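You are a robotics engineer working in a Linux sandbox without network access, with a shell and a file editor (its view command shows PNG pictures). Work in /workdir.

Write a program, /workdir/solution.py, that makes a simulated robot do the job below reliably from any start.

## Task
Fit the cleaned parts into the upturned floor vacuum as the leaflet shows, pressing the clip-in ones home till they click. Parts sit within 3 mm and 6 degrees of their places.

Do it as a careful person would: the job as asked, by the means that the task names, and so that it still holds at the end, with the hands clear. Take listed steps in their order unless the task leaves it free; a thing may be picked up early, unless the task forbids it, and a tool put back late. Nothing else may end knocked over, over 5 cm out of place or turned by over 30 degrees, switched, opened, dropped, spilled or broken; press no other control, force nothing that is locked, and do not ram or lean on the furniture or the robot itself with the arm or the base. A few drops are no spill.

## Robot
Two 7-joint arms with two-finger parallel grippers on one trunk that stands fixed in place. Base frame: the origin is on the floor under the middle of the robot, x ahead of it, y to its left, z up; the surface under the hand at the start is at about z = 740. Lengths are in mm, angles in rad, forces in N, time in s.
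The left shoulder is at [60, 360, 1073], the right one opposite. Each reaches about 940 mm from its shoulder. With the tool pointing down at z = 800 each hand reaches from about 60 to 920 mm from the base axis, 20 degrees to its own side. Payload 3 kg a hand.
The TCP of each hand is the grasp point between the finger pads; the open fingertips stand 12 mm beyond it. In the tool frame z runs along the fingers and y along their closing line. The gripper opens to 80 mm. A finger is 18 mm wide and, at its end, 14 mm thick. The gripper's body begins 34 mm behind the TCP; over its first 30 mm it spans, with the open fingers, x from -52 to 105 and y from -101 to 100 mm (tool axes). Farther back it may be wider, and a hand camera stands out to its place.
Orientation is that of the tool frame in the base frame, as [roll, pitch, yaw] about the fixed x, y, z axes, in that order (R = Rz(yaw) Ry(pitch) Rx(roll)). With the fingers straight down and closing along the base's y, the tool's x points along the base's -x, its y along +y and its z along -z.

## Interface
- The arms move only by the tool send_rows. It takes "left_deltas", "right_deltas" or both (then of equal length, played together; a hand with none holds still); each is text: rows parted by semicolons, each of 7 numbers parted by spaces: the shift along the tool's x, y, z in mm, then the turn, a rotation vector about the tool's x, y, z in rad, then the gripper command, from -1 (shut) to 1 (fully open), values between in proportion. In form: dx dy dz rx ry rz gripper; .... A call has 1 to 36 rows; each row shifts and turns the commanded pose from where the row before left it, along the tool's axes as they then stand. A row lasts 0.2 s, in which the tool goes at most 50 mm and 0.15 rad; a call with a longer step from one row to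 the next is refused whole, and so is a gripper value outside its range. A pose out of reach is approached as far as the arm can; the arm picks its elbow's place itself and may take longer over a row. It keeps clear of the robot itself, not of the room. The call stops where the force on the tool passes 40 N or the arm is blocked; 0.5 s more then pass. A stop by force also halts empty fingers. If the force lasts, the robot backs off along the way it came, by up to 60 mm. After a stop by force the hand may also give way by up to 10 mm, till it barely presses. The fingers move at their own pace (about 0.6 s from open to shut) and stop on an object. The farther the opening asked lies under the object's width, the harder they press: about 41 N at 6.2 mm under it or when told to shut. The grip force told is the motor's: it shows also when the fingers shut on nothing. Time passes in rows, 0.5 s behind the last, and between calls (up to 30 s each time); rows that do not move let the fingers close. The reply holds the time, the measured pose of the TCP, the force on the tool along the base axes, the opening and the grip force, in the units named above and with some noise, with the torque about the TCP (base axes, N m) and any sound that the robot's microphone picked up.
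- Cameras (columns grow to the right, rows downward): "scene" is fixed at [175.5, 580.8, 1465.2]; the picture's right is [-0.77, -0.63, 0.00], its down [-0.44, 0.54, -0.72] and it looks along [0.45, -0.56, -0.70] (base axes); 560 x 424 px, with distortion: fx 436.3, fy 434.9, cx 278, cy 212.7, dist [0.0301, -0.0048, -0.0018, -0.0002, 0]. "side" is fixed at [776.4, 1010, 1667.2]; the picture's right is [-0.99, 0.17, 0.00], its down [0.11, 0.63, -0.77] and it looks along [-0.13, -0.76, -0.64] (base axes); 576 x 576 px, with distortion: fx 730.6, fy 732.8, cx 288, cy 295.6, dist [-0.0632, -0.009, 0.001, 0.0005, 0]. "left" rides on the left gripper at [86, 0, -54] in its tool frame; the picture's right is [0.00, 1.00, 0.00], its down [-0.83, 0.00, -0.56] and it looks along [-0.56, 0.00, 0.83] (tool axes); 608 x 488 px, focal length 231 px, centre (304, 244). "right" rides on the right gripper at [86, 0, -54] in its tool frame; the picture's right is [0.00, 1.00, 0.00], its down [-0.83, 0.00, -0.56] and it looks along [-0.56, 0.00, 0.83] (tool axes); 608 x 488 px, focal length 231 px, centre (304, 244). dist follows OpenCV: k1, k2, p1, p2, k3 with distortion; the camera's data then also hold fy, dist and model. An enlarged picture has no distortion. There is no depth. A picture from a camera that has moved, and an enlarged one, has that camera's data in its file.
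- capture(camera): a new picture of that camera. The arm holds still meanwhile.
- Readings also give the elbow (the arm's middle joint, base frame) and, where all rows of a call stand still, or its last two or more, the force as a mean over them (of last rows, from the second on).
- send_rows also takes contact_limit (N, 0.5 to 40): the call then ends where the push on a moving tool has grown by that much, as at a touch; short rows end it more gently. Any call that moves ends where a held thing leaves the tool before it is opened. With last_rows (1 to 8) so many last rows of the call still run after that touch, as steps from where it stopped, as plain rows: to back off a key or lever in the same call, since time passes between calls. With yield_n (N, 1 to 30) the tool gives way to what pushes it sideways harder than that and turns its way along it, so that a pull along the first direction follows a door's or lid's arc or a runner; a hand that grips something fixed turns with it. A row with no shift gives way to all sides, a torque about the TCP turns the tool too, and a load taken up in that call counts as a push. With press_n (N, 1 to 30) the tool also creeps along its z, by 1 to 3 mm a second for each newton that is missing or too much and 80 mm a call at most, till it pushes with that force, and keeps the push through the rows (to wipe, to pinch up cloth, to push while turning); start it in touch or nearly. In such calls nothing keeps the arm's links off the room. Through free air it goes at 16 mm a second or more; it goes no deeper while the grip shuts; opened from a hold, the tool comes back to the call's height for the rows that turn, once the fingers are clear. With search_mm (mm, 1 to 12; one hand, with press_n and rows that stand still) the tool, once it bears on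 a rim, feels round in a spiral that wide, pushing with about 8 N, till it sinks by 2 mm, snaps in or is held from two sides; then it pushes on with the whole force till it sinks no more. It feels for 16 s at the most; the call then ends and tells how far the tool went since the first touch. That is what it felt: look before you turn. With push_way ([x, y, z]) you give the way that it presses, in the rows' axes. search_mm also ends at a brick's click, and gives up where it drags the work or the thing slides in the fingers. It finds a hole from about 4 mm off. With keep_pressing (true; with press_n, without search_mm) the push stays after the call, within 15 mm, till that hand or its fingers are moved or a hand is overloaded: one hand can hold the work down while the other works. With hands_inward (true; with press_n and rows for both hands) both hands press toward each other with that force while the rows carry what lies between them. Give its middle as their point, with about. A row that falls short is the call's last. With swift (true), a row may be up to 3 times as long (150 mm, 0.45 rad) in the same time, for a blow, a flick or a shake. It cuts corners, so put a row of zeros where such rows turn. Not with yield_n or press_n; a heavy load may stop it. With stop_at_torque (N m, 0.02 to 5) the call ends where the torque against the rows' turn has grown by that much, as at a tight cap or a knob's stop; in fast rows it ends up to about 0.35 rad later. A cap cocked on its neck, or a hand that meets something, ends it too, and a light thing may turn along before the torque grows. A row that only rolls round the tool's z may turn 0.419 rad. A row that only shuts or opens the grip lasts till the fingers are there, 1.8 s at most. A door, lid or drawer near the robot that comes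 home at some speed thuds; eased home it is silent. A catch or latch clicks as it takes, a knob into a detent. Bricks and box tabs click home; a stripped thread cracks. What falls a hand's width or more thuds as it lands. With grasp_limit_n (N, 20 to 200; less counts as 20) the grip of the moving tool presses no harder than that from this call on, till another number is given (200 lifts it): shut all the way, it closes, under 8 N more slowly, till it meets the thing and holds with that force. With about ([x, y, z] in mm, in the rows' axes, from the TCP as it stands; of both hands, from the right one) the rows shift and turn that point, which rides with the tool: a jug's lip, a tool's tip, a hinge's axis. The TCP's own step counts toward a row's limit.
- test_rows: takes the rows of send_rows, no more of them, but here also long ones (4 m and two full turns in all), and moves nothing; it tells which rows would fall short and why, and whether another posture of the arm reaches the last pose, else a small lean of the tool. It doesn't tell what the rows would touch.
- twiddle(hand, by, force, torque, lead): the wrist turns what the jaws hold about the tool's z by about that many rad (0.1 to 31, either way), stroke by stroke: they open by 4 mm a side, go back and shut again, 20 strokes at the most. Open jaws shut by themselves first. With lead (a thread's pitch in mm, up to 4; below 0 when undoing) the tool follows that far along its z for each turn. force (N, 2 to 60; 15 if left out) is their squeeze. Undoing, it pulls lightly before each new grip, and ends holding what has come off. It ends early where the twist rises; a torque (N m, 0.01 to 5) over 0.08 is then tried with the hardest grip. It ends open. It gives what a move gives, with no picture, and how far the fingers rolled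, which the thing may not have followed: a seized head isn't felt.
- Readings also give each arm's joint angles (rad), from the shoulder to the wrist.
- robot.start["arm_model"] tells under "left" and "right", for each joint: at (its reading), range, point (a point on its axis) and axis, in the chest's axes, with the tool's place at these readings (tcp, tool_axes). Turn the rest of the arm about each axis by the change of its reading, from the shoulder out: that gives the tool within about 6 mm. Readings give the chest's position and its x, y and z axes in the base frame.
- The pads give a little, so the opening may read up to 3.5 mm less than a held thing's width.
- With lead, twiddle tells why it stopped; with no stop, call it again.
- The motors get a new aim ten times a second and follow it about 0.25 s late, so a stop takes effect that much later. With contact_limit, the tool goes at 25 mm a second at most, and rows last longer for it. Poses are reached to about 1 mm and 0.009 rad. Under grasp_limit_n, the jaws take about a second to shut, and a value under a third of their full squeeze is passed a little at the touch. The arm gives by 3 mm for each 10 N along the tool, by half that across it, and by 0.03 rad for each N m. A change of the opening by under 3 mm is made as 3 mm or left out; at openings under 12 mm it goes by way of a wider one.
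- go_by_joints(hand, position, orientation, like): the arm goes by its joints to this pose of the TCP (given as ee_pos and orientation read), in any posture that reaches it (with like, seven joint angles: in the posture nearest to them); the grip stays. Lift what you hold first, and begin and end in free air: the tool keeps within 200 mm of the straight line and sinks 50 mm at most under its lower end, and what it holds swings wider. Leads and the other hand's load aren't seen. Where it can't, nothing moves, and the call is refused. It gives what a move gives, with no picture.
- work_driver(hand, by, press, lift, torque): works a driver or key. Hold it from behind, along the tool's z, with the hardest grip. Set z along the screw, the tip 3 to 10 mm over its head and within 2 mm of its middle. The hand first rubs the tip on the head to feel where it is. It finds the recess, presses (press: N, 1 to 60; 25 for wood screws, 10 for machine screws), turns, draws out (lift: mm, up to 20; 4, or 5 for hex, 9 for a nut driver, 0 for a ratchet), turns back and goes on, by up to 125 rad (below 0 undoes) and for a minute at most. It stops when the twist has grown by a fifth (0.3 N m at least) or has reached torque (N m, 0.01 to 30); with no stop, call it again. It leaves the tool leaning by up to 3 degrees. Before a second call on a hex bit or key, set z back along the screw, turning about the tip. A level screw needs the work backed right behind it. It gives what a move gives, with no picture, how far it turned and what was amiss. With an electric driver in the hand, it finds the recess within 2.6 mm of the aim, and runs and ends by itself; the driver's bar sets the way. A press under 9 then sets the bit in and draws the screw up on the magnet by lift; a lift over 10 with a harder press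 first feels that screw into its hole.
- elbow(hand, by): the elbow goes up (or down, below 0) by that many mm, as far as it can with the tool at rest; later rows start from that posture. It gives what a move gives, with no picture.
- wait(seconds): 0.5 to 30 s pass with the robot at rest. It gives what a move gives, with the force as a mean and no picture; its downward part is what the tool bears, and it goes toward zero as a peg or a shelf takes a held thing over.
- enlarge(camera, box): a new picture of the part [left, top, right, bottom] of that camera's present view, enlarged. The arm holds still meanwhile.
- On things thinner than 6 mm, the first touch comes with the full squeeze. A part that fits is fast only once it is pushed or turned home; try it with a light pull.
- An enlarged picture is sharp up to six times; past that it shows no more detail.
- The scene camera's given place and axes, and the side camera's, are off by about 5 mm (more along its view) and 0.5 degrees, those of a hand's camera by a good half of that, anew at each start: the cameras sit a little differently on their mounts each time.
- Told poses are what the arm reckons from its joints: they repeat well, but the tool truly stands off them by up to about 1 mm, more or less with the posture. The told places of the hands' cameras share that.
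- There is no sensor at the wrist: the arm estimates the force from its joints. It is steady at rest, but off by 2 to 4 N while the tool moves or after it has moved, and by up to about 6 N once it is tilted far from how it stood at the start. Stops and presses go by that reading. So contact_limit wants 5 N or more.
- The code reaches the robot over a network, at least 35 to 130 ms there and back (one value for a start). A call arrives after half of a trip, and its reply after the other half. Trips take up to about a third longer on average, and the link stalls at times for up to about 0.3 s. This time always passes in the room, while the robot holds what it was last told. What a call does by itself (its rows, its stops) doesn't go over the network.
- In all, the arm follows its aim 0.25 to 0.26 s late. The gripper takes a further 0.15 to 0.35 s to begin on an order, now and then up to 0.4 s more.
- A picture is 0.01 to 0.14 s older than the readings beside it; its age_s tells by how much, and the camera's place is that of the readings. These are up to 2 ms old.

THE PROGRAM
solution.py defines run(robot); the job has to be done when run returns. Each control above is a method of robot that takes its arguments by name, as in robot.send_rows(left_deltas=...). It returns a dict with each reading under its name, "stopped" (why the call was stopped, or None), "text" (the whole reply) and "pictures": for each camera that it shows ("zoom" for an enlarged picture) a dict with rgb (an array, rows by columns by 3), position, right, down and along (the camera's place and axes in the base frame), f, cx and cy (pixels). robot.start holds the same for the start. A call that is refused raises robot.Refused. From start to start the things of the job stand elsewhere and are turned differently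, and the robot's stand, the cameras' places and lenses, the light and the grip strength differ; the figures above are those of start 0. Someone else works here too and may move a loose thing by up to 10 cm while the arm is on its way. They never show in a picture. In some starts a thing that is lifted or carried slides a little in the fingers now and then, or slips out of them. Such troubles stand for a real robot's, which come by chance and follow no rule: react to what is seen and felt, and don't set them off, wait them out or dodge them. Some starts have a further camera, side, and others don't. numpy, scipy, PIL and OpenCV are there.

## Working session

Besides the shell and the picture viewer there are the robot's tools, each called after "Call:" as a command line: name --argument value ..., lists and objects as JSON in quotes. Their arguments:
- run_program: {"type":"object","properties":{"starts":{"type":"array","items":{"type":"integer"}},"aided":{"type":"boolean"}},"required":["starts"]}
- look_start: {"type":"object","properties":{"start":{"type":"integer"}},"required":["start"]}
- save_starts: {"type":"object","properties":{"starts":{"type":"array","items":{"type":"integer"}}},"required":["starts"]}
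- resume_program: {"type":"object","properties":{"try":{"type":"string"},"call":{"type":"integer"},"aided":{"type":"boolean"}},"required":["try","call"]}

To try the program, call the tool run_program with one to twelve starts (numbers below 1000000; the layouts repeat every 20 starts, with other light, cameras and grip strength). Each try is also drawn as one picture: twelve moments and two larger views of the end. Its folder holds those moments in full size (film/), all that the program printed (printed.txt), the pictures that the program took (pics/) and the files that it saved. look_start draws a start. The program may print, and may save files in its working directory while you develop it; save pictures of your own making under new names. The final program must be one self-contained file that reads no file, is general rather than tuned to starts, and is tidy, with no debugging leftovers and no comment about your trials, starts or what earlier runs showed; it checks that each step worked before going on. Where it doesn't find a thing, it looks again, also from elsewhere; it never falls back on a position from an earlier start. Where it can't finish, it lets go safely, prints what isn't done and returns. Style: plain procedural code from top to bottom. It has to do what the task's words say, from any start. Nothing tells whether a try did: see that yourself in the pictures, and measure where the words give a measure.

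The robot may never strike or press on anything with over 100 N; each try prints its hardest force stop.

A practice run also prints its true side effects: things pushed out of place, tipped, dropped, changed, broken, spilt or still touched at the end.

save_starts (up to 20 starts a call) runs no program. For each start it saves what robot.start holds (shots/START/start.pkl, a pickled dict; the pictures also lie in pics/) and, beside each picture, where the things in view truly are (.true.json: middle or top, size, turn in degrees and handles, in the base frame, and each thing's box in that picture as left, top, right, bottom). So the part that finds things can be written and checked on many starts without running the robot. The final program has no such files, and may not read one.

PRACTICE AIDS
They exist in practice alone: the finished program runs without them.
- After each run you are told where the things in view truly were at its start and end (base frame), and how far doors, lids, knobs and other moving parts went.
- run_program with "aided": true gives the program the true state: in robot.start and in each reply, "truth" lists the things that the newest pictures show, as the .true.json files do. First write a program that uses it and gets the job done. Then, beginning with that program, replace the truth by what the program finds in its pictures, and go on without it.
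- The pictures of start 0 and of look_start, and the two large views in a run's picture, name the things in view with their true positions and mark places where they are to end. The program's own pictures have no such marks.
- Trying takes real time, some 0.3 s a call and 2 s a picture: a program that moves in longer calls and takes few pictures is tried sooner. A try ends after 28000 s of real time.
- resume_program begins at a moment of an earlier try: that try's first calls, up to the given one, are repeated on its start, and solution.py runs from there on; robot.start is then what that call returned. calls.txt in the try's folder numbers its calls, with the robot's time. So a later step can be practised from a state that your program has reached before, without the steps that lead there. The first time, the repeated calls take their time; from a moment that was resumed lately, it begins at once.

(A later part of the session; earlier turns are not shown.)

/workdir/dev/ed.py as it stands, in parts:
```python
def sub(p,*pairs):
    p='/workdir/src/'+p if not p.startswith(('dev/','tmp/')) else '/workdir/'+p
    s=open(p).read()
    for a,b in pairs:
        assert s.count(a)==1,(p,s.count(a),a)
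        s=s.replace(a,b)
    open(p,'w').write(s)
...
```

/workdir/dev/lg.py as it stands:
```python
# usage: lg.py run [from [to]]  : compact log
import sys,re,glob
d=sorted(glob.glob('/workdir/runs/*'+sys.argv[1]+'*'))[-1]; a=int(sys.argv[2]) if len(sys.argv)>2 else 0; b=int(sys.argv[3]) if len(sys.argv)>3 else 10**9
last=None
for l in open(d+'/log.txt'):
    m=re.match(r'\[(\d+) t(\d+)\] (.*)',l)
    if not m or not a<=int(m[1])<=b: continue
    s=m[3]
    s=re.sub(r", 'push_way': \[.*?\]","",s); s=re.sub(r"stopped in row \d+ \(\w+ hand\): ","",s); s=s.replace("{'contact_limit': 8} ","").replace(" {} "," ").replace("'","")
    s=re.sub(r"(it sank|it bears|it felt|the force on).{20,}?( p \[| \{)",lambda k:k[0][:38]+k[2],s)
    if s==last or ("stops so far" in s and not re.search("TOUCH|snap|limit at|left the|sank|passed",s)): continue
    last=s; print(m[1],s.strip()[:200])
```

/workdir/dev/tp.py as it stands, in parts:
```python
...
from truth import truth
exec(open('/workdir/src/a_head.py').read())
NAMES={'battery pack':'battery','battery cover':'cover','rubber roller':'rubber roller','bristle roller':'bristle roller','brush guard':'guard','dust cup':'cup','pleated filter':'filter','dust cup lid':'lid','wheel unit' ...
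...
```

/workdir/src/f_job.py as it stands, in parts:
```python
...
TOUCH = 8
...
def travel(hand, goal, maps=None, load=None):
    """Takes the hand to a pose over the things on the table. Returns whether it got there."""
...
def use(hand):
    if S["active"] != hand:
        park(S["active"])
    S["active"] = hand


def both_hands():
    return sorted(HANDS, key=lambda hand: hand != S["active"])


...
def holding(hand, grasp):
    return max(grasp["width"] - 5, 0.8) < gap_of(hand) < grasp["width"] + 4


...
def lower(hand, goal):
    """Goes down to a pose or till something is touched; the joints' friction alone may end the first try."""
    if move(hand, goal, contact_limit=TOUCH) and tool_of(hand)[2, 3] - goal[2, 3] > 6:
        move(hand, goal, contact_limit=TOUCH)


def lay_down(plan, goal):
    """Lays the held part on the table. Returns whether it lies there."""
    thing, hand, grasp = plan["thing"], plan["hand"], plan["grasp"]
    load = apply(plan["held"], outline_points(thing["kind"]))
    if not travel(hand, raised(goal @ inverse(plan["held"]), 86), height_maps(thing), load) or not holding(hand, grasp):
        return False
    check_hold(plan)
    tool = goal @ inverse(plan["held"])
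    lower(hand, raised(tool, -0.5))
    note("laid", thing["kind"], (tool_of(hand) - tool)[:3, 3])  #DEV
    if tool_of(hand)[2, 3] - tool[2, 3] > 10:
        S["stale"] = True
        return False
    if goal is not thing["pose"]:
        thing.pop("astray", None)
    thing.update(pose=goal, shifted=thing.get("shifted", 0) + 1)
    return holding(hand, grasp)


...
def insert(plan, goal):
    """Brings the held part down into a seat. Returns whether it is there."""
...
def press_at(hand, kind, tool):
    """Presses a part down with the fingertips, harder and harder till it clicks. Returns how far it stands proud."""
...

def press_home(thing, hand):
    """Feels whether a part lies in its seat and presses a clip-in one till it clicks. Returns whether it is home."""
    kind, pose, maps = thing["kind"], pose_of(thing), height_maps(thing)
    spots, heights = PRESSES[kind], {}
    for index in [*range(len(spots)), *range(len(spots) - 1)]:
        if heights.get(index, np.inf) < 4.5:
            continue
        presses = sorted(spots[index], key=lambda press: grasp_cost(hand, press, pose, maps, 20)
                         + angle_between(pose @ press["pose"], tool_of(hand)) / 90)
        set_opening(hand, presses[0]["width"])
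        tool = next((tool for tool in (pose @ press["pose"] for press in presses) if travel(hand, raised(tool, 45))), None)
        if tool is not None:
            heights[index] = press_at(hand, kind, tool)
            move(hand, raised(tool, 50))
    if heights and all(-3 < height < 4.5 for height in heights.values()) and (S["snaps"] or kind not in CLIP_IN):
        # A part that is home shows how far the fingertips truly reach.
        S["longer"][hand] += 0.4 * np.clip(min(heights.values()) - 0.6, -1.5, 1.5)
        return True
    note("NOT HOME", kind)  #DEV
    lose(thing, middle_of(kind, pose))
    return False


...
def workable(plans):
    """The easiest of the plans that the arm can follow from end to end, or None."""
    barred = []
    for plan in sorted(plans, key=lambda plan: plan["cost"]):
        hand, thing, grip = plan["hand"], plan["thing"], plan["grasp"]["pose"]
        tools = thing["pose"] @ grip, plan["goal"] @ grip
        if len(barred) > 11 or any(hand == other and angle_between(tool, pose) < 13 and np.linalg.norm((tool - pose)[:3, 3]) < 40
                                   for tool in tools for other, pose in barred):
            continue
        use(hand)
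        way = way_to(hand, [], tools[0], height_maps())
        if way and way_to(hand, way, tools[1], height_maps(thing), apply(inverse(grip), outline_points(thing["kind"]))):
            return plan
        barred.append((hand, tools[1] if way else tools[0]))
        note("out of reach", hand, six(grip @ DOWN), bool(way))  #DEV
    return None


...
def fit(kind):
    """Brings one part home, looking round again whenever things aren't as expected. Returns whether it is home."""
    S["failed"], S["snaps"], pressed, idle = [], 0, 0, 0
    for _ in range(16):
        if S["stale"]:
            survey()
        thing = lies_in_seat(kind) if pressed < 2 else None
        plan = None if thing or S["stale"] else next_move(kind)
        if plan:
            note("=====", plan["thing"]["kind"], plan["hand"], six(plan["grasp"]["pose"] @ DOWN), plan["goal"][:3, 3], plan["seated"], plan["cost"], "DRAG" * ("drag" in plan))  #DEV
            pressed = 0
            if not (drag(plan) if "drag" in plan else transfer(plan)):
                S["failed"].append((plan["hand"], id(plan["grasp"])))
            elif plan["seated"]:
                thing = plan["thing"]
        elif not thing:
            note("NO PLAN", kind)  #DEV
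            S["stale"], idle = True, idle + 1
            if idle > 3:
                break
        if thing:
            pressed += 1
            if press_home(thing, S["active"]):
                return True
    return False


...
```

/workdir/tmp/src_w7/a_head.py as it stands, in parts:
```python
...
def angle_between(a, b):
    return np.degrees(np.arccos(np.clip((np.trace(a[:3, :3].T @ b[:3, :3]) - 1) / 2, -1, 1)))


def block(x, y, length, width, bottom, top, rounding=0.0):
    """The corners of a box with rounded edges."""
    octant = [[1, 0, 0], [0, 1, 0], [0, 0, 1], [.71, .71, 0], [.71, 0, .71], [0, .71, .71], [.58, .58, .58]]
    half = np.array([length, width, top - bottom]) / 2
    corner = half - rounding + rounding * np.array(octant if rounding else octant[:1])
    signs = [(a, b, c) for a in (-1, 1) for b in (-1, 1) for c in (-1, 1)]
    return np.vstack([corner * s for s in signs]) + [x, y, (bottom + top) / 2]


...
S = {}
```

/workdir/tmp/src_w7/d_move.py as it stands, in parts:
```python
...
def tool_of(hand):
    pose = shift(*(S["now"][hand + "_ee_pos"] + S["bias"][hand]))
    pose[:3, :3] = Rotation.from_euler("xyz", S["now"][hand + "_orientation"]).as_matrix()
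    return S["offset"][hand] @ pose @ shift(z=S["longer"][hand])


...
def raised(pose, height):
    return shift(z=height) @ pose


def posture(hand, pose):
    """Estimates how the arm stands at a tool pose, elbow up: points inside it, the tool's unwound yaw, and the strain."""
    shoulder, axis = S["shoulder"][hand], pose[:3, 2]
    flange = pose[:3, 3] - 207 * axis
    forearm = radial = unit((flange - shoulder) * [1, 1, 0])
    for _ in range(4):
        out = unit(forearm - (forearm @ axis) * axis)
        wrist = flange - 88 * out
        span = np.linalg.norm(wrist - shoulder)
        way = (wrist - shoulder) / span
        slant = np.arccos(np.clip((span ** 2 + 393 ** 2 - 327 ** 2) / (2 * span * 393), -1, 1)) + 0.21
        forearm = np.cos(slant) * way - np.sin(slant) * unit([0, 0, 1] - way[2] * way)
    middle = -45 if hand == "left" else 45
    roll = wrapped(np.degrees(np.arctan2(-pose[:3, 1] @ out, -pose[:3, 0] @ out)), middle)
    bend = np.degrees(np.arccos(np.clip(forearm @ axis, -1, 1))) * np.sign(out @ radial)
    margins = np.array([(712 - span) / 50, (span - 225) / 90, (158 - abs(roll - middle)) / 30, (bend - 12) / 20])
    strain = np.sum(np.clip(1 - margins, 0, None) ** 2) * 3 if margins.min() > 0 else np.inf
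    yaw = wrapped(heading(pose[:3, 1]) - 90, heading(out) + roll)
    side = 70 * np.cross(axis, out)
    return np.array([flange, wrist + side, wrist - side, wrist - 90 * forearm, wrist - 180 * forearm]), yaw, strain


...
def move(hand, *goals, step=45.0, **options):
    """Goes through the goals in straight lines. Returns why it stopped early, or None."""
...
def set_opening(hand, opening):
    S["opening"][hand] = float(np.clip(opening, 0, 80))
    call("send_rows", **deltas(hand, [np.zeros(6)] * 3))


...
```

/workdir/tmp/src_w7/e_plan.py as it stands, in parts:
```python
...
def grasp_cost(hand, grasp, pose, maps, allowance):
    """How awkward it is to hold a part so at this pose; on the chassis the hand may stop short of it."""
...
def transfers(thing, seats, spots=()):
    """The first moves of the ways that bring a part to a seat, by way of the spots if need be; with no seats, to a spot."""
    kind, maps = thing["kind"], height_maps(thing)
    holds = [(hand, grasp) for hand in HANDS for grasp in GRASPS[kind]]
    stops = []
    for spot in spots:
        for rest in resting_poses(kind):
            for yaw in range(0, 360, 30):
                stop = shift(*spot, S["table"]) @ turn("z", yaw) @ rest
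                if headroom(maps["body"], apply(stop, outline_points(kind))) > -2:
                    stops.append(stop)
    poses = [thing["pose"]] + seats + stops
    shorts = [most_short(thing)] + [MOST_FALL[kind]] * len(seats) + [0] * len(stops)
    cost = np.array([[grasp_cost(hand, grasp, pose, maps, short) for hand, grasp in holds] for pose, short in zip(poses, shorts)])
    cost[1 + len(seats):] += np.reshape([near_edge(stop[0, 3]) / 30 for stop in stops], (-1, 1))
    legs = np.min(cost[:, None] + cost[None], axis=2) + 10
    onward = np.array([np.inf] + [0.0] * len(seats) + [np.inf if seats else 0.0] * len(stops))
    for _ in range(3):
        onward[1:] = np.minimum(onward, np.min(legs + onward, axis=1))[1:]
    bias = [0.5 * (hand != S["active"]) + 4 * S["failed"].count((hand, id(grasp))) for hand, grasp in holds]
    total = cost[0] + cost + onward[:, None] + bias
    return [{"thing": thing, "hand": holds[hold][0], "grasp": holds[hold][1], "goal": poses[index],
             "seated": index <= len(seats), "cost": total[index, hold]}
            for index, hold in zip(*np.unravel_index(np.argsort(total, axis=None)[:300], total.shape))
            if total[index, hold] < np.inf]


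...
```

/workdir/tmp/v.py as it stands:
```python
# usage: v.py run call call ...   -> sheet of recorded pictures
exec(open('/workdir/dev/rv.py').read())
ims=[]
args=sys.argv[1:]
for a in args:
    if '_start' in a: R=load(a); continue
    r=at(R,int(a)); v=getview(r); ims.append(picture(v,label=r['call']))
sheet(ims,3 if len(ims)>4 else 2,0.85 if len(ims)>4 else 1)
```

```bash
cd /workdir && python3 - <<'E'
import sys; sys.path.insert(0,'dev')
from ed import sub
sub('d_move.py',("""    margins = np.array([(712 - span) / 50, (span - 225) / 90, (158 - abs(roll - middle)) / 30, (bend - 12) / 20])
    strain = np.sum(np.clip(1 - margins, 0, None) ** 2) * 3 if margins.min() > 0 else np.inf
""","""    margins = np.array([(712 - span) / 50, (span - 225) / 90, (158 - abs(roll - middle)) / 30, (bend - 12) / 20])
    # A wrist that is bent only sideways is apt to flip on the way there.
    downward = np.degrees(np.arctan2(np.cross(forearm, axis) @ np.cross([0, 0, 1], radial), forearm @ axis))
    strain = 3 * np.sum(np.clip(1 - np.r_[margins, (downward + 3) / 20], 0, None) ** 2) if margins.min() > 0 else np.inf
"""))
sub('f_job.py',("""    if move(hand, goal, contact_limit=TOUCH) and tool_of(hand)[2, 3] - goal[2, 3] > 6:
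""","""    if "changed" in str(move(hand, goal, contact_limit=TOUCH)) and tool_of(hand)[2, 3] - goal[2, 3] > 6:
"""),
("""    if tool_of(hand)[2, 3] - tool[2, 3] > 10:
        S["stale"] = True
        return False
""","""    if tool_of(hand)[2, 3] - tool[2, 3] > 10:
        S["stale"] = holding(hand, grasp)
        return False
"""),
('''def press_home(thing, hand):
''','''def go_over(presses, pose, maps):
    """Takes a hand over a part for one of these presses. Returns the tool's pose for it, or None."""
    for hand in (*both_hands(), S["active"]):
        use(hand)
        set_opening(hand, presses[0]["width"])
        for press in sorted(presses, key=lambda press: grasp_cost(hand, press, pose, maps, 20)
                            + angle_between(pose @ press["pose"], tool_of(hand)) / 90):
            if travel(hand, raised(pose @ press["pose"], 45)):
                return pose @ press["pose"]
    return None


def press_home(thing):
'''),
('''        if heights.get(index, np.inf) < 4.5:
            continue
        presses = sorted(spots[index], key=lambda press: grasp_cost(hand, press, pose, maps, 20)
                         + angle_between(pose @ press["pose"], tool_of(hand)) / 90)
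        set_opening(hand, presses[0]["width"])
        tool = next((tool for tool in (pose @ press["pose"] for press in presses) if travel(hand, raised(tool, 45))), None)
        if tool is not None:
            heights[index] = press_at(hand, kind, tool)
            move(hand, raised(tool, 50))
''','''        tool = go_over(spots[index], pose, maps) if heights.get(index, np.inf) >= 4.5 else None
        if tool is not None:
            heights[index] = press_at(S["active"], kind, tool)
            move(S["active"], raised(tool, 50))
'''),
('''        S["longer"][hand] += 0.4''','''        S["longer"][S["active"]] += 0.4'''),
('''press_home(thing, S["active"])''','''press_home(thing)'''),
('''S["failed"].append((plan["hand"], id(plan["grasp"])))''','''S["failed"].append((plan["hand"], plan["grasp"]["pose"]))'''))
sub('e_plan.py',('''    bias = [0.5 * (hand != S["active"]) + 4 * S["failed"].count((hand, id(grasp))) for hand, grasp in holds]
''','''    bias = [0.5 * (hand != S["active"]) + sum(4 * (hand == other and alike(grasp["pose"], grip, 10)) for other, grip in S["failed"])
            for hand, grasp in holds]
'''))
sub('a_head.py',('''def block(x, y''','''def alike(a, b, distance):
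    return angle_between(a, b) < 13 and np.linalg.norm((a - b)[:3, 3]) < distance


def block(x, y'''))
sub('f_job.py',('''        if len(barred) > 11 or any(hand == other and angle_between(tool, pose) < 13 and np.linalg.norm((tool - pose)[:3, 3]) < 40
                                   for tool in tools for other, pose in barred):
''','''        if len(barred) > 11 or any(hand == other and alike(tool, pose, 40) for tool in tools for other, pose in barred):
'''))
E
python3 dev/build.py; cat dev/sim.py dev/simv.py dev/rv.py
```

```text
1832 lines
# offline planning over recorded surveys:  sim.py layout... [rand N]
exec(open('/workdir/dev/rv.py').read())
import os,time,re
note=lambda *a:None
def scene(lay):
    f=f'/workdir/tmp/scene{lay}.pkl'
    if not os.path.exists(f):
        runs=[d for d in sorted(_g.glob('/workdir/runs/*_start*')) if int(d.split('start')[1])%20==lay and os.path.exists(d+'/views.pkl') and d.split('/')[-1][:3] in('011','012') or d.split('/')[-1][:3]>='016' and int(d.split('start')[1])%20==lay and os.path.exists(d+'/views.pkl')]
        if not runs: return False
        R=load(runs[0].split('/')[-1])[:12]; views=[getview(r) for r in R]
        S['offset']=dict.fromkeys(HANDS,np.eye(4)); S['mount']=dict.fromkeys(HANDS,np.eye(4)); S.update(table=740.,things=[]); S['mat']=find_mat(views)
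        T=tposes(truth(lay)); ch=[p for k,p in T if k=='chassis'][0]; S['chassis']=ch
        for h in HANDS:
            q,_,_=fit_outline([v for v in views if v['hand']==h],chassis_outline,lambda q,v:(ch,v['told']@nudge(q)),[3,3,3,.4,.4,.4],(7,5,3,2)); S['mount'][h]=nudge(q)
        S['things']=[{'kind':k,'pose':p} for k,p in T if k!='chassis']; S['clutter']=map_clutter(views)
        pickle.dump({k:S[k] for k in ('table','mat','chassis','things','clutter','shoulder')},open(f,'wb'))
    S.update(pickle.load(open(f,'rb'))); S['front'],S['back']=np.sort(PLAN[S['mat']>0][:,0])[[0,-1]]; S.update(active='left',failed=[],opening=dict.fromkeys(HANDS,40.)); return True
def workable(plans):
    return min(plans,key=lambda p:p['cost']) if plans else None
def shuffle(rng):
    loose=S['things']; S['things']=[]
    for t in sorted(loose,key=lambda t:-footprint(pieces_at(t['kind'],t['pose'])).sum()):
        maps=height_maps()
        for _ in range(200):
            p=shift(*rng.uniform(-70,70,2))@t['pose']; c=middle_of(t['kind'],p)*[1,1,0]; p=shift(*c)@turn('z',rng.uniform(0,360))@shift(*-c)@p
            pts=apply(p,outline_points(t['kind']))
            if headroom(maps['body'],pts)>-2 and headroom(-cv2.dilate(S['mat'],disc(4)).astype(float),pts*[1,1,0])>0.5: t['pose']=p; break
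        S['things'].append(t)
def simulate():
    out=[]
    for step in STEPS:
        for n in range(10):
            plan=next_move(step[0])
            if plan is None: return out+['NO PLAN '+step[0]]
            t=plan['thing']; S['active']=plan['hand']
            if plan['seated']:
                t['seat']=inverse(S['chassis'])@plan['goal']
                if plan['cost']>13: out.append(f"{t['kind'][:4]}={plan['cost']:.0f}")
                break
            t.update(pose=plan['goal'],shifted=t.get('shifted',0)+1); out.append(f"{t['kind'][:4]}{'' if t['kind']==step[0] else '@'+step[0][:4]}{'~' if 'drag' in plan else '>'}{plan['cost']:.0f}"+f"[{plan['goal'][0,3]-S['front']:.0f}]")
        else: return out+['LOOP']
    return out
if os.environ.get('NORESCUE'): rescue=lambda l:None
if __name__=='__main__':
  for a in sys.argv[1:]:
    lay,_,seed=a.partition(':'); t0=time.time()
    if not scene(int(lay)): continue
    if seed: shuffle(np.random.default_rng(int(seed)))
    print(a,' '.join(simulate()),f'({time.time()-t0:.0f}s)',flush=True)
# picture of the state where planning stops: simv.py layout[:seed]...
exec(open('/workdir/dev/sim.py').read().split("if __name__")[0])
ims=[]
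for a in sys.argv[1:]:
    lay,_,seed=a.partition(':'); scene(int(lay))
    if seed: shuffle(np.random.default_rng(int(seed)))
    o=simulate(); H=height_maps()['fingers']-S['table']
    im=cv2.applyColorMap(np.clip(H*1.5,0,255).astype(np.uint8),cv2.COLORMAP_JET); im[H<1]=np.where(S['mat'][H<1,None]>0,60,20)
    for t in S['things']:
        if 'seat' not in t:
            c,_=cv2.findContours(footprint(pieces_at(t['kind'],t['pose'])),cv2.RETR_LIST,cv2.CHAIN_APPROX_NONE); cv2.drawContours(im,c,-1,(255,255,255) if t['kind'] in o[-1] else (255,0,255),1)
            if t['kind'] in o[-1]:
                m=height_maps(t); free={k:np.full(MAP_CELLS,740.,np.float32) for k in m}
                print(a,t['kind'],t['pose'][:3,3].round(),'ease',ease_of_taking(t,m),'free',ease_of_taking(t,free),'fingers only',ease_of_taking(t,dict(free,fingers=m['fingers'])),'body only',ease_of_taking(t,dict(free,body=m['body'])))
    im=np.ascontiguousarray(im[::-1,::-1][60:480,80:680]); cv2.putText(im,a,(4,20),0,.7,(255,255,255),2); ims.append(im)
sheet(ims,2,1.2)
# helpers to replay recorded views:  exec(open('/workdir/dev/rv.py').read())
import glob as _g, pickle, sys
for _f in sorted(_g.glob('/workdir/src/*.py')): exec(open(_f).read())
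exec(open('/workdir/dev/hooks.py').read())
sys.path.insert(0,'/workdir/tmp')
from truth import truth
S['now']={'time_s':0}; S['longer']=dict.fromkeys(HANDS,0.); S['offset']=dict.fromkeys(HANDS,np.eye(4))
def load(run):
    d=_g.glob(f'/workdir/runs/{run}*')[0]
    try: S.update(pickle.load(open(d+'/state.pkl','rb')))
    except Exception: pass
    return pickle.load(open(d+'/views.pkl','rb'))
def getview(r):
    S.update(pickle.loads(r['state']))
    return make_view(dict(r,rgb=cv2.imdecode(r['png'],1)),r['hand'],r['gap'])
def at(R,n): return min(R,key=lambda r:abs(r['call']-n))
def picture(view,items=(),label='',gamma=0.7):
    im=np.ascontiguousarray((255*(view['rgb']/255)**gamma).astype(np.uint8)[...,::-1])
    for kind,pose,col in items:
        pts=(chassis_outline(view,pose) if kind=='chassis' else part_outline(view,kind,pose))[0]
        if len(pts):
            for u in project(view,apply(pose,pts)):
                if abs(u).max()<3000: cv2.circle(im,(int(u[0]*8),int(u[1]*8)),8,col,-1,cv2.LINE_AA,3)
    cv2.putText(im,str(label),(4,18),0,0.6,(0,255,255),2)
    return im
def sheet(ims,cols,sc=1.0,out='/workdir/tmp/a.png'):
    ims=[cv2.resize(i,None,fx=sc,fy=sc,interpolation=cv2.INTER_AREA) for i in ims]
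    while len(ims)%cols: ims.append(0*ims[0])
    cv2.imwrite(out,np.vstack([np.hstack(ims[i:i+cols]) for i in range(0,len(ims),cols)]))
def idx(R,n): return int(np.argmin([abs(r['call']-n) for r in R]))
```

```bash
cd /workdir && export OMP_NUM_THREADS=1 && (timeout 560 python3 dev/sim.py 0 1 2 3 4 5 6 7 8 9 > tmp/sim_a.txt 2>&1 &  timeout 560 python3 dev/sim.py 10 11 12 13 14 15 16 17 18 19 > tmp/sim_b.txt 2>&1; wait); cat tmp/sim_a.txt tmp/sim_b.txt | cut -c1-170
```

```text
0 whee>15[232] whee>23[326] whee>13[236] (23s)
1 whee>13[172] whee>24[234] whee>14[362] (23s)
2 whee~-6[402] whee>26[264] whee>13[338] cast>12[313] (21s)
3 whee>24[338] whee>14[326] whee>27[366] whee>14[326] cast>24[302] (38s)
4 whee>19[212] whee>29[288] whee>13[374] (24s)
5 whee>23[205] whee>13[220] whee>27[295] whee>14[298] cast>18[220] (35s)
6 whee>27[246] whee>14[238] whee>34[186] whee>13[302] (33s)
7 whee>14[220] whee>24[427] whee>13[316] cast>12[203] (32s)
8 whee>23[234] whee>13[284] whee>26[414] whee>13[324] (39s)
9 whee>19[194] whee>27[282] whee>14[230] cast>12[305] (30s)
10 whee>15[162] whee>24[342] whee>13[350] cast>18[245] (30s)
11 whee>27[307] whee>13[346] whee>27[306] whee>13[252] (30s)
12 bris=14 guar~-7[258] whee>14[244] whee>24[437] whee>14[336] (23s)
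13 whee>14[412] whee>30[302] whee>13[390] (19s)
14 filt~1[131] whee>13[362] whee>23[408] whee>13[366] cast>19[227] (29s)
15 whee>13[240] whee>23[206] whee>13[340] cast>13[357] (30s)
16 whee>25[228] whee>13[254] cast>10[295] (19s)
17 batt=21 whee>13[242] whee>26[320] whee>14[238] (30s)
18 whee>23[344] whee>13[366] whee>26[260] whee>13[346] brus~-8[502] (42s)
19 whee>15[148] whee>24[262] whee>13[336] (27s)
```

Call:
run_program --starts '[159,164,165,166,167,168,169]'

```text
start 159: the program ran to its end; ended at 905 s after 623 calls; force stops 0; side effects: none; picture: runs/029_start159/film.png
truly, at the start (base frame, mm): floor vacuum chassis middle [585.0, 142.0, 773.0], turned -86.0 degrees; bristle roller middle [422.0, 395.0, 754.0], turned -90.0 degrees; rubber roller middle [487.0, 433.0, 754.0], turned -75.0 degrees; battery pack middle [373.0, 46.0, 750.0], turned 19.0 degrees; dust cup middle [425.0, -96.0, 762.0], turned -81.0 degrees; pleated filter middle [379.0, -228.0, 757.0], turned 2.0 degrees; brush guard middle [658.0, 475.0, 746.0], turned -6.0 degrees; wheel unit middle [608.0, 361.0, 755.0], turned -65.0 degrees; wheel unit middle [350.0, 335.0, 755.0], turned -86.0 degrees; battery cover middle [578.0, -228.0, 747.0], turned -73.0 degrees; ball caster middle [336.0, -149.0, 752.0], turned -101.0 degrees; corner brush middle [796.0, -138.0, 748.0], turned -119.0 degrees; corner brush middle [772.0, -259.0, 748.0], turned 117.0 degrees; dust cup lid middle [574.0, -95.0, 746.0], turned -80.0 degrees; caster stand middle [499.0, -205.0, 749.0], turned -90.0 degrees; red label bottle middle [579.0, -350.0, 800.0], turned -90.0 degrees
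truly, at the end (base frame, mm): floor vacuum chassis middle [585.0, 142.0, 773.0], turned -86.0 degrees; bristle roller middle [577.0, 141.0, 785.0], turned 94.0 degrees; rubber roller middle [609.0, 143.0, 785.0], turned -86.0 degrees; battery pack middle [521.0, 139.0, 784.0], turned 94.0 degrees; dust cup middle [670.0, 148.0, 784.0], turned -86.0 degrees; pleated filter middle [673.0, 113.0, 783.0], turned 94.0 degrees; brush guard middle [593.0, 143.0, 801.0], turned -86.0 degrees; wheel unit middle [600.0, 39.0, 794.0], turned -86.0 degrees; wheel unit middle [586.0, 247.0, 794.0], turned 94.0 degrees; battery cover middle [521.0, 138.0, 802.0], turned 93.0 degrees; ball caster middle [472.0, 135.0, 803.0], turned -139.0 degrees; corner brush middle [503.0, 211.0, 806.0], turned -86.0 degrees; corner brush middle [513.0, 47.0, 806.0], turned -87.0 degrees; dust cup lid middle [670.0, 148.0, 809.0], turned -86.0 degrees
All parts are fitted.
calls 623 t 904 real 914 MB 312 surveys 1 {'=====': 16, 'felt': 1}

start 164: the program ran to its end; ended at 1129 s after 749 calls; force stops 0; side effects: none; picture: runs/029_start164/film.png
truly, at the start (base frame, mm): floor vacuum chassis middle [489.0, -60.0, 773.0], turned -90.0 degrees; bristle roller middle [359.0, 236.0, 754.0], turned 105.0 degrees; rubber roller middle [432.0, 207.0, 754.0], turned -87.0 degrees; battery pack middle [564.0, -265.0, 750.0], turned -93.0 degrees; dust cup middle [339.0, -408.0, 762.0], turned 20.0 degrees; pleated filter middle [360.0, -288.0, 757.0], turned -157.0 degrees; brush guard middle [518.0, 246.0, 746.0], turned -84.0 degrees; wheel unit middle [671.0, 221.0, 755.0], turned -148.0 degrees; wheel unit middle [709.0, 343.0, 755.0], turned -20.0 degrees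; battery cover middle [543.0, -404.0, 747.0], turned -85.0 degrees; ball caster middle [623.0, -248.0, 752.0], turned -5.0 degrees; corner brush middle [643.0, -334.0, 748.0], turned 103.0 degrees; corner brush middle [779.0, -366.0, 748.0], turned -68.0 degrees; dust cup lid middle [459.0, -279.0, 746.0], turned -88.0 degrees; caster stand middle [449.0, -405.0, 749.0], turned -90.0 degrees; trigger head middle [427.0, -545.0, 772.0], turned 0.0 degrees
truly, at the end (base frame, mm): floor vacuum chassis middle [489.0, -59.0, 773.0], turned -90.0 degrees; bristle roller middle [482.0, -60.0, 785.0], turned 90.0 degrees; rubber roller middle [514.0, -59.0, 785.0], turned -90.0 degrees; battery pack middle [425.0, -59.0, 784.0], turned 90.0 degrees; dust cup middle [574.0, -59.0, 784.0], turned -90.0 degrees; pleated filter middle [575.0, -94.0, 783.0], turned -90.0 degrees; brush guard middle [497.0, -59.0, 801.0], turned -90.0 degrees; wheel unit middle [497.0, 45.0, 794.0], turned -90.0 degrees; wheel unit middle [497.0, -163.0, 794.0], turned -90.0 degrees; battery cover middle [425.0, -59.0, 802.0], turned 90.0 degrees; ball caster middle [376.0, -60.0, 803.0], turned 148.0 degrees; corner brush middle [404.0, 27.0, 806.0], turned 150.0 degrees; corner brush middle [418.0, -137.0, 806.0], turned 31.0 degrees; dust cup lid middle [574.0, -59.0, 809.0], turned -89.0 degrees; green label bottle middle [444.0, -630.0, 800.0], turned -90.0 degrees; trigger head middle [427.0, -545.0, 772.0], turned 0.0 degrees
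All parts are fitted.
calls 749 t 1128 real 1122 MB 333 surveys 1 {'=====': 19, 'LOST': 1, 'felt': 1, 'SLID': 3, 'again': 1, '] out of reach': 3}

start 165: the program ran to its end; ended at 1053 s after 688 calls; force stops 0; side effects: none; picture: runs/029_start165/film.png
truly, at the start (base frame, mm): floor vacuum chassis middle [426.0, 106.0, 773.0], turned -168.0 degrees; bristle roller middle [411.0, 400.0, 754.0], turned -81.0 degrees; rubber roller middle [479.0, 367.0, 754.0], turned -90.0 degrees; battery pack middle [651.0, 48.0, 750.0], turned 6.0 degrees; dust cup middle [370.0, -161.0, 762.0], turned -65.0 degrees; pleated filter middle [523.0, -323.0, 757.0], turned 112.0 degrees; brush guard middle [624.0, 418.0, 746.0], turned 15.0 degrees; wheel unit middle [655.0, 145.0, 755.0], turned -141.0 degrees; wheel unit middle [789.0, 399.0, 755.0], turned 7.0 degrees; battery cover middle [615.0, -268.0, 747.0], turned -93.0 degrees; ball caster middle [794.0, -179.0, 752.0], turned 42.0 degrees; corner brush middle [668.0, -124.0, 748.0], turned -178.0 degrees; corner brush middle [714.0, -236.0, 748.0], turned 3.0 degrees; dust cup lid middle [525.0, -128.0, 746.0], turned 5.0 degrees; caster stand middle [499.0, -255.0, 749.0], turned -90.0 degrees; leaflet middle [843.0, 90.0, 873.0], turned -90.0 degrees
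truly, at the end (base frame, mm): floor vacuum chassis middle [426.0, 106.0, 773.0], turned -168.0 degrees; bristle roller middle [426.0, 114.0, 785.0], turned 12.0 degrees; rubber roller middle [432.0, 83.0, 785.0], turned 12.0 degrees; battery pack middle [414.0, 169.0, 784.0], turned 12.0 degrees; dust cup middle [443.0, 23.0, 784.0], turned -168.0 degrees; pleated filter middle [408.0, 15.0, 783.0], turned 12.0 degrees; brush guard middle [428.0, 98.0, 801.0], turned 12.0 degrees; wheel unit middle [530.0, 120.0, 794.0], turned 11.0 degrees; wheel unit middle [326.0, 77.0, 794.0], turned 12.0 degrees; battery cover middle [413.0, 169.0, 802.0], turned 12.0 degrees; ball caster middle [403.0, 217.0, 803.0], turned 83.0 degrees; corner brush middle [336.0, 160.0, 806.0], turned -48.0 degrees; corner brush middle [493.0, 207.0, 806.0], turned 72.0 degrees; dust cup lid middle [443.0, 23.0, 809.0], turned -168.0 degrees
All parts are fitted.
calls 688 t 1053 real 998 MB 314 surveys 1 {'=====': 18}

start 166: the program ran to its end; ended at 1114 s after 748 calls; force stops 1, the hardest at 40 N; side effects: none; picture: runs/029_start166/film.png
truly, at the start (base frame, mm): floor vacuum chassis middle [592.0, 93.0, 773.0], turned -91.0 degrees; bristle roller middle [408.0, 358.0, 754.0], turned 80.0 degrees; rubber roller middle [481.0, 346.0, 754.0], turned -88.0 degrees; battery pack middle [570.0, -136.0, 750.0], turned -78.0 degrees; dust cup middle [390.0, -141.0, 762.0], turned -166.0 degrees; pleated filter middle [379.0, -34.0, 757.0], turned -12.0 degrees; brush guard middle [603.0, 402.0, 746.0], turned -96.0 degrees; wheel unit middle [732.0, 429.0, 755.0], turned 159.0 degrees; wheel unit middle [668.0, 246.0, 755.0], turned -172.0 degrees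; battery cover middle [602.0, -257.0, 747.0], turned 4.0 degrees; ball caster middle [368.0, -272.0, 752.0], turned 170.0 degrees; corner brush middle [660.0, -145.0, 748.0], turned -68.0 degrees; corner brush middle [819.0, -254.0, 748.0], turned -92.0 degrees; dust cup lid middle [501.0, -129.0, 746.0], turned -85.0 degrees; red label bottle middle [579.0, -400.0, 800.0], turned -90.0 degrees; caster stand middle [499.0, -255.0, 749.0], turned -90.0 degrees
truly, at the end (base frame, mm): floor vacuum chassis middle [590.0, 93.0, 773.0], turned -91.0 degrees; bristle roller middle [581.0, 94.0, 785.0], turned 89.0 degrees; rubber roller middle [614.0, 92.0, 785.0], turned -91.0 degrees; battery pack middle [526.0, 94.0, 784.0], turned -90.0 degrees; dust cup middle [675.0, 91.0, 784.0], turned -91.0 degrees; pleated filter middle [675.0, 55.0, 783.0], turned 89.0 degrees; brush guard middle [598.0, 93.0, 801.0], turned -91.0 degrees; wheel unit middle [596.0, -11.0, 794.0], turned 89.0 degrees; wheel unit middle [599.0, 197.0, 794.0], turned -91.0 degrees; battery cover middle [526.0, 94.0, 802.0], turned 89.0 degrees; ball caster middle [477.0, 94.0, 803.0], turned 91.0 degrees; corner brush middle [513.0, 168.0, 806.0], turned -90.0 degrees; corner brush middle [518.0, 16.0, 806.0], turned 29.0 degrees; dust cup lid middle [675.0, 91.0, 809.0], turned -91.0 degrees
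All parts are fitted.
calls 748 t 1114 real 1122 MB 311 surveys 1 {'=====': 19, 'pick failed': 2, 'felt': 3, 'again': 3, '] out of reach': 1, 'passed its limit': 1}

start 167: the program ran to its end; ended at 1235 s after 829 calls; force stops 0; side effects: none; picture: runs/029_start167/film.png
truly, at the start (base frame, mm): floor vacuum chassis middle [470.0, -69.0, 773.0], turned 178.0 degrees; bristle roller middle [451.0, 203.0, 754.0], turned -77.0 degrees; rubber roller middle [365.0, 231.0, 754.0], turned 89.0 degrees; battery pack middle [569.0, -327.0, 750.0], turned -141.0 degrees; dust cup middle [424.0, -285.0, 762.0], turned -90.0 degrees; pleated filter middle [353.0, -289.0, 757.0], turned -68.0 degrees; brush guard middle [558.0, 245.0, 746.0], turned 82.0 degrees; wheel unit middle [818.0, 216.0, 755.0], turned -92.0 degrees; wheel unit middle [678.0, 123.0, 755.0], turned 153.0 degrees; battery cover middle [624.0, -436.0, 747.0], turned 81.0 degrees; ball caster middle [649.0, -285.0, 752.0], turned -79.0 degrees; corner brush middle [677.0, -200.0, 748.0], turned -10.0 degrees; corner brush middle [744.0, -398.0, 748.0], turned -15.0 degrees; dust cup lid middle [369.0, -420.0, 746.0], turned -42.0 degrees; caster stand middle [499.0, -405.0, 749.0], turned -90.0 degrees; red label bottle middle [579.0, -550.0, 800.0], turned -90.0 degrees
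truly, at the end (base frame, mm): floor vacuum chassis middle [470.0, -69.0, 773.0], turned 178.0 degrees; bristle roller middle [471.0, -61.0, 785.0], turned -2.0 degrees; rubber roller middle [470.0, -93.0, 785.0], turned -2.0 degrees; dust cup middle [468.0, -154.0, 784.0], turned 178.0 degrees; pleated filter middle [432.0, -153.0, 783.0], turned -3.0 degrees; brush guard middle [470.0, -77.0, 801.0], turned 178.0 degrees; wheel unit middle [366.0, -73.0, 794.0], turned 178.0 degrees; wheel unit middle [574.0, -81.0, 794.0], turned -2.0 degrees; battery cover middle [473.0, -5.0, 802.0], turned -2.0 degrees; ball caster middle [475.0, 44.0, 803.0], turned 47.0 degrees; corner brush middle [396.0, 19.0, 806.0], turned 57.0 degrees; corner brush middle [560.0, 12.0, 806.0], turned 54.0 degrees; dust cup lid middle [468.0, -154.0, 809.0], turned 178.0 degrees; green label bottle middle [494.0, -630.0, 800.0], turned -90.0 degrees
All parts are fitted.
calls 829 t 1234 real 1187 MB 325 surveys 1 {'=====': 20, 'LOST': 2, 'pick failed': 1, 'felt': 1, 'SLID': 3, 'again': 3, '] out of reach': 3}

start 168: the program ran to its end; ended at 1087 s after 714 calls; force stops 0; side effects: none; picture: runs/029_start168/film.png
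truly, at the start (base frame, mm): floor vacuum chassis middle [567.0, -51.0, 773.0], turned -95.0 degrees; bristle roller middle [410.0, 229.0, 754.0], turned -63.0 degrees; rubber roller middle [497.0, 185.0, 754.0], turned -93.0 degrees; battery pack middle [571.0, -287.0, 750.0], turned -91.0 degrees; dust cup middle [433.0, -287.0, 762.0], turned -84.0 degrees; pleated filter middle [403.0, -398.0, 757.0], turned 42.0 degrees; brush guard middle [573.0, 243.0, 746.0], turned -89.0 degrees; wheel unit middle [673.0, 235.0, 755.0], turned -13.0 degrees; wheel unit middle [813.0, 207.0, 755.0], turned 3.0 degrees; battery cover middle [601.0, -400.0, 747.0], turned -90.0 degrees; ball caster middle [346.0, -265.0, 752.0], turned 23.0 degrees; corner brush middle [672.0, -279.0, 748.0], turned -81.0 degrees; corner brush middle [694.0, -431.0, 748.0], turned -69.0 degrees; dust cup lid middle [512.0, -292.0, 746.0], turned -88.0 degrees; caster stand middle [499.0, -405.0, 749.0], turned -90.0 degrees; trigger head middle [477.0, -545.0, 772.0], turned 0.0 degrees
truly, at the end (base frame, mm): floor vacuum chassis middle [567.0, -51.0, 773.0], turned -95.0 degrees; bristle roller middle [559.0, -51.0, 785.0], turned -95.0 degrees; rubber roller middle [592.0, -53.0, 785.0], turned -95.0 degrees; battery pack middle [504.0, -45.0, 784.0], turned -95.0 degrees; dust cup middle [653.0, -58.0, 784.0], turned -95.0 degrees; pleated filter middle [649.0, -93.0, 783.0], turned 85.0 degrees; brush guard middle [575.0, -52.0, 801.0], turned -95.0 degrees; wheel unit middle [566.0, -156.0, 794.0], turned -95.0 degrees; wheel unit middle [584.0, 52.0, 794.0], turned -95.0 degrees; battery cover middle [503.0, -46.0, 802.0], turned -95.0 degrees; ball caster middle [455.0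, -41.0, 803.0], turned -154.0 degrees; corner brush middle [475.0, -122.0, 806.0], turned 146.0 degrees; corner brush middle [504.0, 41.0, 806.0], turned 25.0 degrees; dust cup lid middle [653.0, -58.0, 809.0], turned -95.0 degrees; green label bottle middle [494.0, -630.0, 800.0], turned -90.0 degrees; trigger head middle [477.0, -545.0, 772.0], turned 0.0 degrees
All parts are fitted.
calls 714 t 1087 real 1060 MB 333 surveys 1 {'=====': 18, 'pick failed': 1, 'felt': 2, 'again': 2}

start 169: the program ran to its end; ended at 1096 s after 730 calls; force stops 0; side effects: none; picture: runs/029_start169/film.png
truly, at the start (base frame, mm): floor vacuum chassis middle [502.0, 86.0, 773.0], turned -87.0 degrees; bristle roller middle [355.0, 443.0, 754.0], turned -27.0 degrees; rubber roller middle [299.0, 150.0, 754.0], turned 81.0 degrees; battery pack middle [618.0, -102.0, 750.0], turned -172.0 degrees; dust cup middle [374.0, -135.0, 762.0], turned -90.0 degrees; pleated filter middle [299.0, -231.0, 757.0], turned -18.0 degrees; brush guard middle [506.0, 345.0, 746.0], turned -83.0 degrees; wheel unit middle [689.0, 420.0, 755.0], turned -10.0 degrees; wheel unit middle [621.0, 296.0, 755.0], turned 149.0 degrees; battery cover middle [543.0, -261.0, 747.0], turned -83.0 degrees; ball caster middle [538.0, -138.0, 752.0], turned 106.0 degrees; corner brush middle [279.0, -56.0, 748.0], turned -151.0 degrees; corner brush middle [732.0, -206.0, 748.0], turned -162.0 degrees; dust cup lid middle [454.0, -140.0, 746.0], turned -90.0 degrees; red label bottle middle [529.0, -400.0, 800.0], turned -90.0 degrees; caster stand middle [449.0, -255.0, 749.0], turned -90.0 degrees
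truly, at the end (base frame, mm): floor vacuum chassis middle [500.0, 88.0, 773.0], turned -87.0 degrees; bristle roller middle [492.0, 87.0, 785.0], turned -87.0 degrees; rubber roller middle [525.0, 89.0, 785.0], turned 93.0 degrees; battery pack middle [436.0, 85.0, 784.0], turned 92.0 degrees; dust cup middle [585.0, 91.0, 784.0], turned -87.0 degrees; pleated filter middle [587.0, 55.0, 783.0], turned 92.0 degrees; brush guard middle [508.0, 89.0, 801.0], turned -87.0 degrees; wheel unit middle [513.0, -15.0, 794.0], turned -87.0 degrees; wheel unit middle [503.0, 192.0, 794.0], turned 93.0 degrees; battery cover middle [436.0, 85.0, 802.0], turned 93.0 degrees; ball caster middle [387.0, 83.0, 803.0], turned 162.0 degrees; corner brush middle [419.0, 7.0, 806.0], turned 151.0 degrees; corner brush middle [411.0, 170.0, 806.0], turned 153.0 degrees; dust cup lid middle [585.0, 91.0, 809.0], turned -87.0 degrees
All parts are fitted.
calls 730 t 1096 real 1099 MB 336 surveys 1 {'=====': 19, 'pick failed': 2, 'felt': 2, 'SLID': 1, 'again': 2}
```

```bash
cd /workdir && for s in 164 166 167 168 169; do echo "== $s"; python3 dev/lg.py 029_start$s | grep -v -E "test_rows|ELBOW|by: 200" | grep -B3 -A1 -E "LOST|pick failed" | cut -c1-150; done; echo; python3 dev/lg.py 029_start167 | grep -v -E "test_rows|ELBOW|by: 200" | awk '/===== brush/{f=1} f' | cut -c1-150
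```

```text
== 164
516 last look wheel [1,0.9,0.0] 0.16 0.8
523 gripped wheel 76.0 [0.4,0.4,-0.6,-0.3,0.1,-0.3] pushed [0.2,-0.2] 0.76
527 the held thing left the tool p [619.5,202.1,859.7] F [0.4,-0.3,1.4] gap 17.1
529 LOST wheel [612.2,196.1,861.4]
544 again wheel 4 [(0.75, False), (0.61, True), (0.61, True)] at [584, 170, 755] tilt 90
== 166
206 last look bristle roller [-0.3,0.2,0.0] 0.06 0.63
213 gripped bristle roller 24.1 [0.7,0.4,-0.2,0.2,-0.3,0.0] pushed [-0.3,0.3] 0.51
214 {contact_limit: 12} the held thing left the tool p [400.4,314.7,785.7] F [0.7,0.7,-0.2] gap 0.0
214 pick failed 0.0
238 again bristle roller 4 [(0.69, False), (0.58, True), (0.57, True)] at [412, 359, 755] tilt 0
--
289 pressed bristle roller [0.3,-0.3,0.2] [-3.0, -4.2, 10.6] 0
295 ===== guard left [-1.8,-36,17.9,-23.5,0,178.5] [601,93.5,796.0] True 1.71
299 last look guard [-0.5,0,0] 0.01 0.67
305 pick failed 0.0
322 again guard 4 [(0.61, False), (0.09, False), (0.09, False)] at [521, 402, 747] tilt 0
== 167
258 pressed guard [-0.5,0.2,0.6] [-8.3, -6.8, 30.8] 1
266 ===== cup left [13.6,0,42,0,0,90.0] [467.9,-153.3,762.7] True 4.62
273 last look cup [-0.3,-0.1,0.0] 0.07 1.0
279 pick failed 0.0
305 again cup 4 [(0.98, False), (0.83, True), (0.69, True)] at [516, -293, 762] tilt 0
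--
489 last look wheel [0.2,0.1,0.0] 0.1 0.82
496 gripped wheel 76.0 [-0.5,0.2,-0.1,-0.1,-0.1,-0.1] pushed [0.3,0.1] 0.17
499 the held thing left the tool p [674.1,124.1,859.5] F [5,0.2,-1.4] gap 26.1
501 LOST wheel [669.7,127.9,852.8]
521 again wheel 4 [(0.92, False), (0.78, True), (0.76, True)] at [660, 124, 755] tilt 90
--
533 last look wheel [-0.2,0.2,0.0] 0.26 0.76
540 gripped wheel 76.0 [0.5,-0.3,-0.4,0.3,-0.1,0.3] pushed [0,0] 0.55
546 the held thing left the tool p [518.3,163.8,859.6] F [3.5,0.7,-0.7] gap 0.0
548 LOST wheel [522.7,155.4,862.2]
565 again wheel 4 [(0.69, False), (0.58, True), (0.58, True)] at [475, 150, 770] tilt 0
== 168
141 pressed cover [-0.3,-0.5,0.7] [-11.7, -8.3, 29.9] 1
144 ===== rubber roller right [-43.2,0,23.4,0,15,0.0] [590.6,-54.2,770.1] True 4.73
148 last look rubber roller [0.2,-0.6,0.0] 0.08 0.94
154 pick failed 0.0
175 again rubber roller 4 [(0.88, False), (0.74, True), (0.74, True)] at [505, 244, 753] tilt 0
== 169
139 pressed cover [0.3,-0.7,0.3] [-6.8, -12.6, 28.6] 1
142 ===== rubber roller right [-69.5,0,32,0,0,0.0] [527.7,87.8,772.3] True 12.29
146 last look rubber roller [-0.7,0,0.0] 0.03 0.87
152 pick failed 0.0
178 again rubber roller 4 [(0.86, False), (0.72, True), (0.72, True)] at [316, 216, 755] tilt 0
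--
486 last look wheel [-0.4,0.2,0.0] 0.18 0.81
493 gripped wheel 59.3 [-0.9,0.3,0.3,-0.2,0,-0.1] pushed [0.2,-0.5] 0.89
494 {contact_limit: 12} the held thing left the tool p [619.3,293.7,787.6] F [3.3,1,-0.3] gap 24.0
494 pick failed 24.0
511 again wheel 4 [(0.8, False), (0.66, True), (0.66, True)] at [618, 301, 756] tilt 90

764 ===== brush right [-3.2,5.6,15.5,0,0,-60.0] [556.5,6.1,798.5] True 0.51
768 last look brush [-0.2,0.4,0.0] 0.1 0.94
775 gripped brush 22.9 [0.5,-0.5,0,-0.3,0.2,-0.3] pushed [0.6,0.2] 1.0
779 held brush still [0.1,0,0.1] 0.53 slid [-0.3,0.1,0.6,-0.1] 0.5  gap 22.6
780 chassis [0,0.5,0.2,0,-0.1,0.1] 0.92
783 TOUCH p [558.9,0,814.8] F [2.2,0.4,-0.5] gap 22.6
783 down brush short 0.0 [0.1,0.5,0.9] enough 3.0
791 pressed brush [0.7,0.7,1.2] [1.0, -1.4, 10.5] 0
794 {press_n: 30}  {heard: snap} p [555.9,6,826.6] F [-4.4,-4.2,29.5] gap 0.0
794 pressed brush [0.5,0.5,0.3] [-4.4, -4.2, 29.5] 1
797 ===== brush right [-4.2,-7.2,17.4,15.7,9.1,-119.2] [392.6,11.9,798.8] True 1.01
801 last look brush [-0.2,0.2,0.0] 0.01 0.97
808 gripped brush 22.6 [0.7,-0.4,0.1,-0.1,0.1,0] pushed [0.4,0] 0.96
812 held brush still [0,0,0] 0.81 slid [0,0,0,0.0] 0.81  gap 22.6
813 chassis [0.2,-0.9,-0.4,0,0,-0.1] 0.97
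817 TOUCH p [395.8,18.8,816.4] F [1.5,0.6,-1.2] gap 22.6
817 down brush short 0.0 [0.2,0,1.0] enough 3.0
825 {press_n: 10}  {heard: snap} p [391.7,13,826.6] F [0.9,-0.2,10.0] gap 0.0
825 pressed brush [0.1,0.7,0.7] [0.9, -0.2, 10.0] 1
829 real seconds 1187.0
```

```bash
cd /workdir && OMP_NUM_THREADS=1 python3 tmp/v.py 029_start167 775 779 808 812 && python3 - <<'E'
import re,glob
# brush hold supports over all logs
v=[]
for f in glob.glob('/workdir/runs/02[2-9]*/log.txt'):
    for l in open(f):
        m=re.search(r'held brush still \S+ ([\d.]+) slid \S+ ([\d.]+)',l)
        if m: v.append((float(m[1]),float(m[2]),f[14:26]))
v.sort(); print(len(v),v[:12])
E
```

```text
61 [(0.42, 0.59, '022_start115'), (0.53, 0.5, '029_start167'), (0.53, 0.53, '029_start164'), (0.53, 0.54, '028_start161'), (0.53, 0.59, '024_start130'), (0.55, 0.55, '022_start112'), (0.55, 0.56, '022_start117'), (0.58, 0.58, '025_start145'), (0.58, 0.58, '029_start159'), (0.59, 0.58, '024_start115'), (0.6, 0.62, '029_start168'), (0.65, 0.65, '025_start148')]
```

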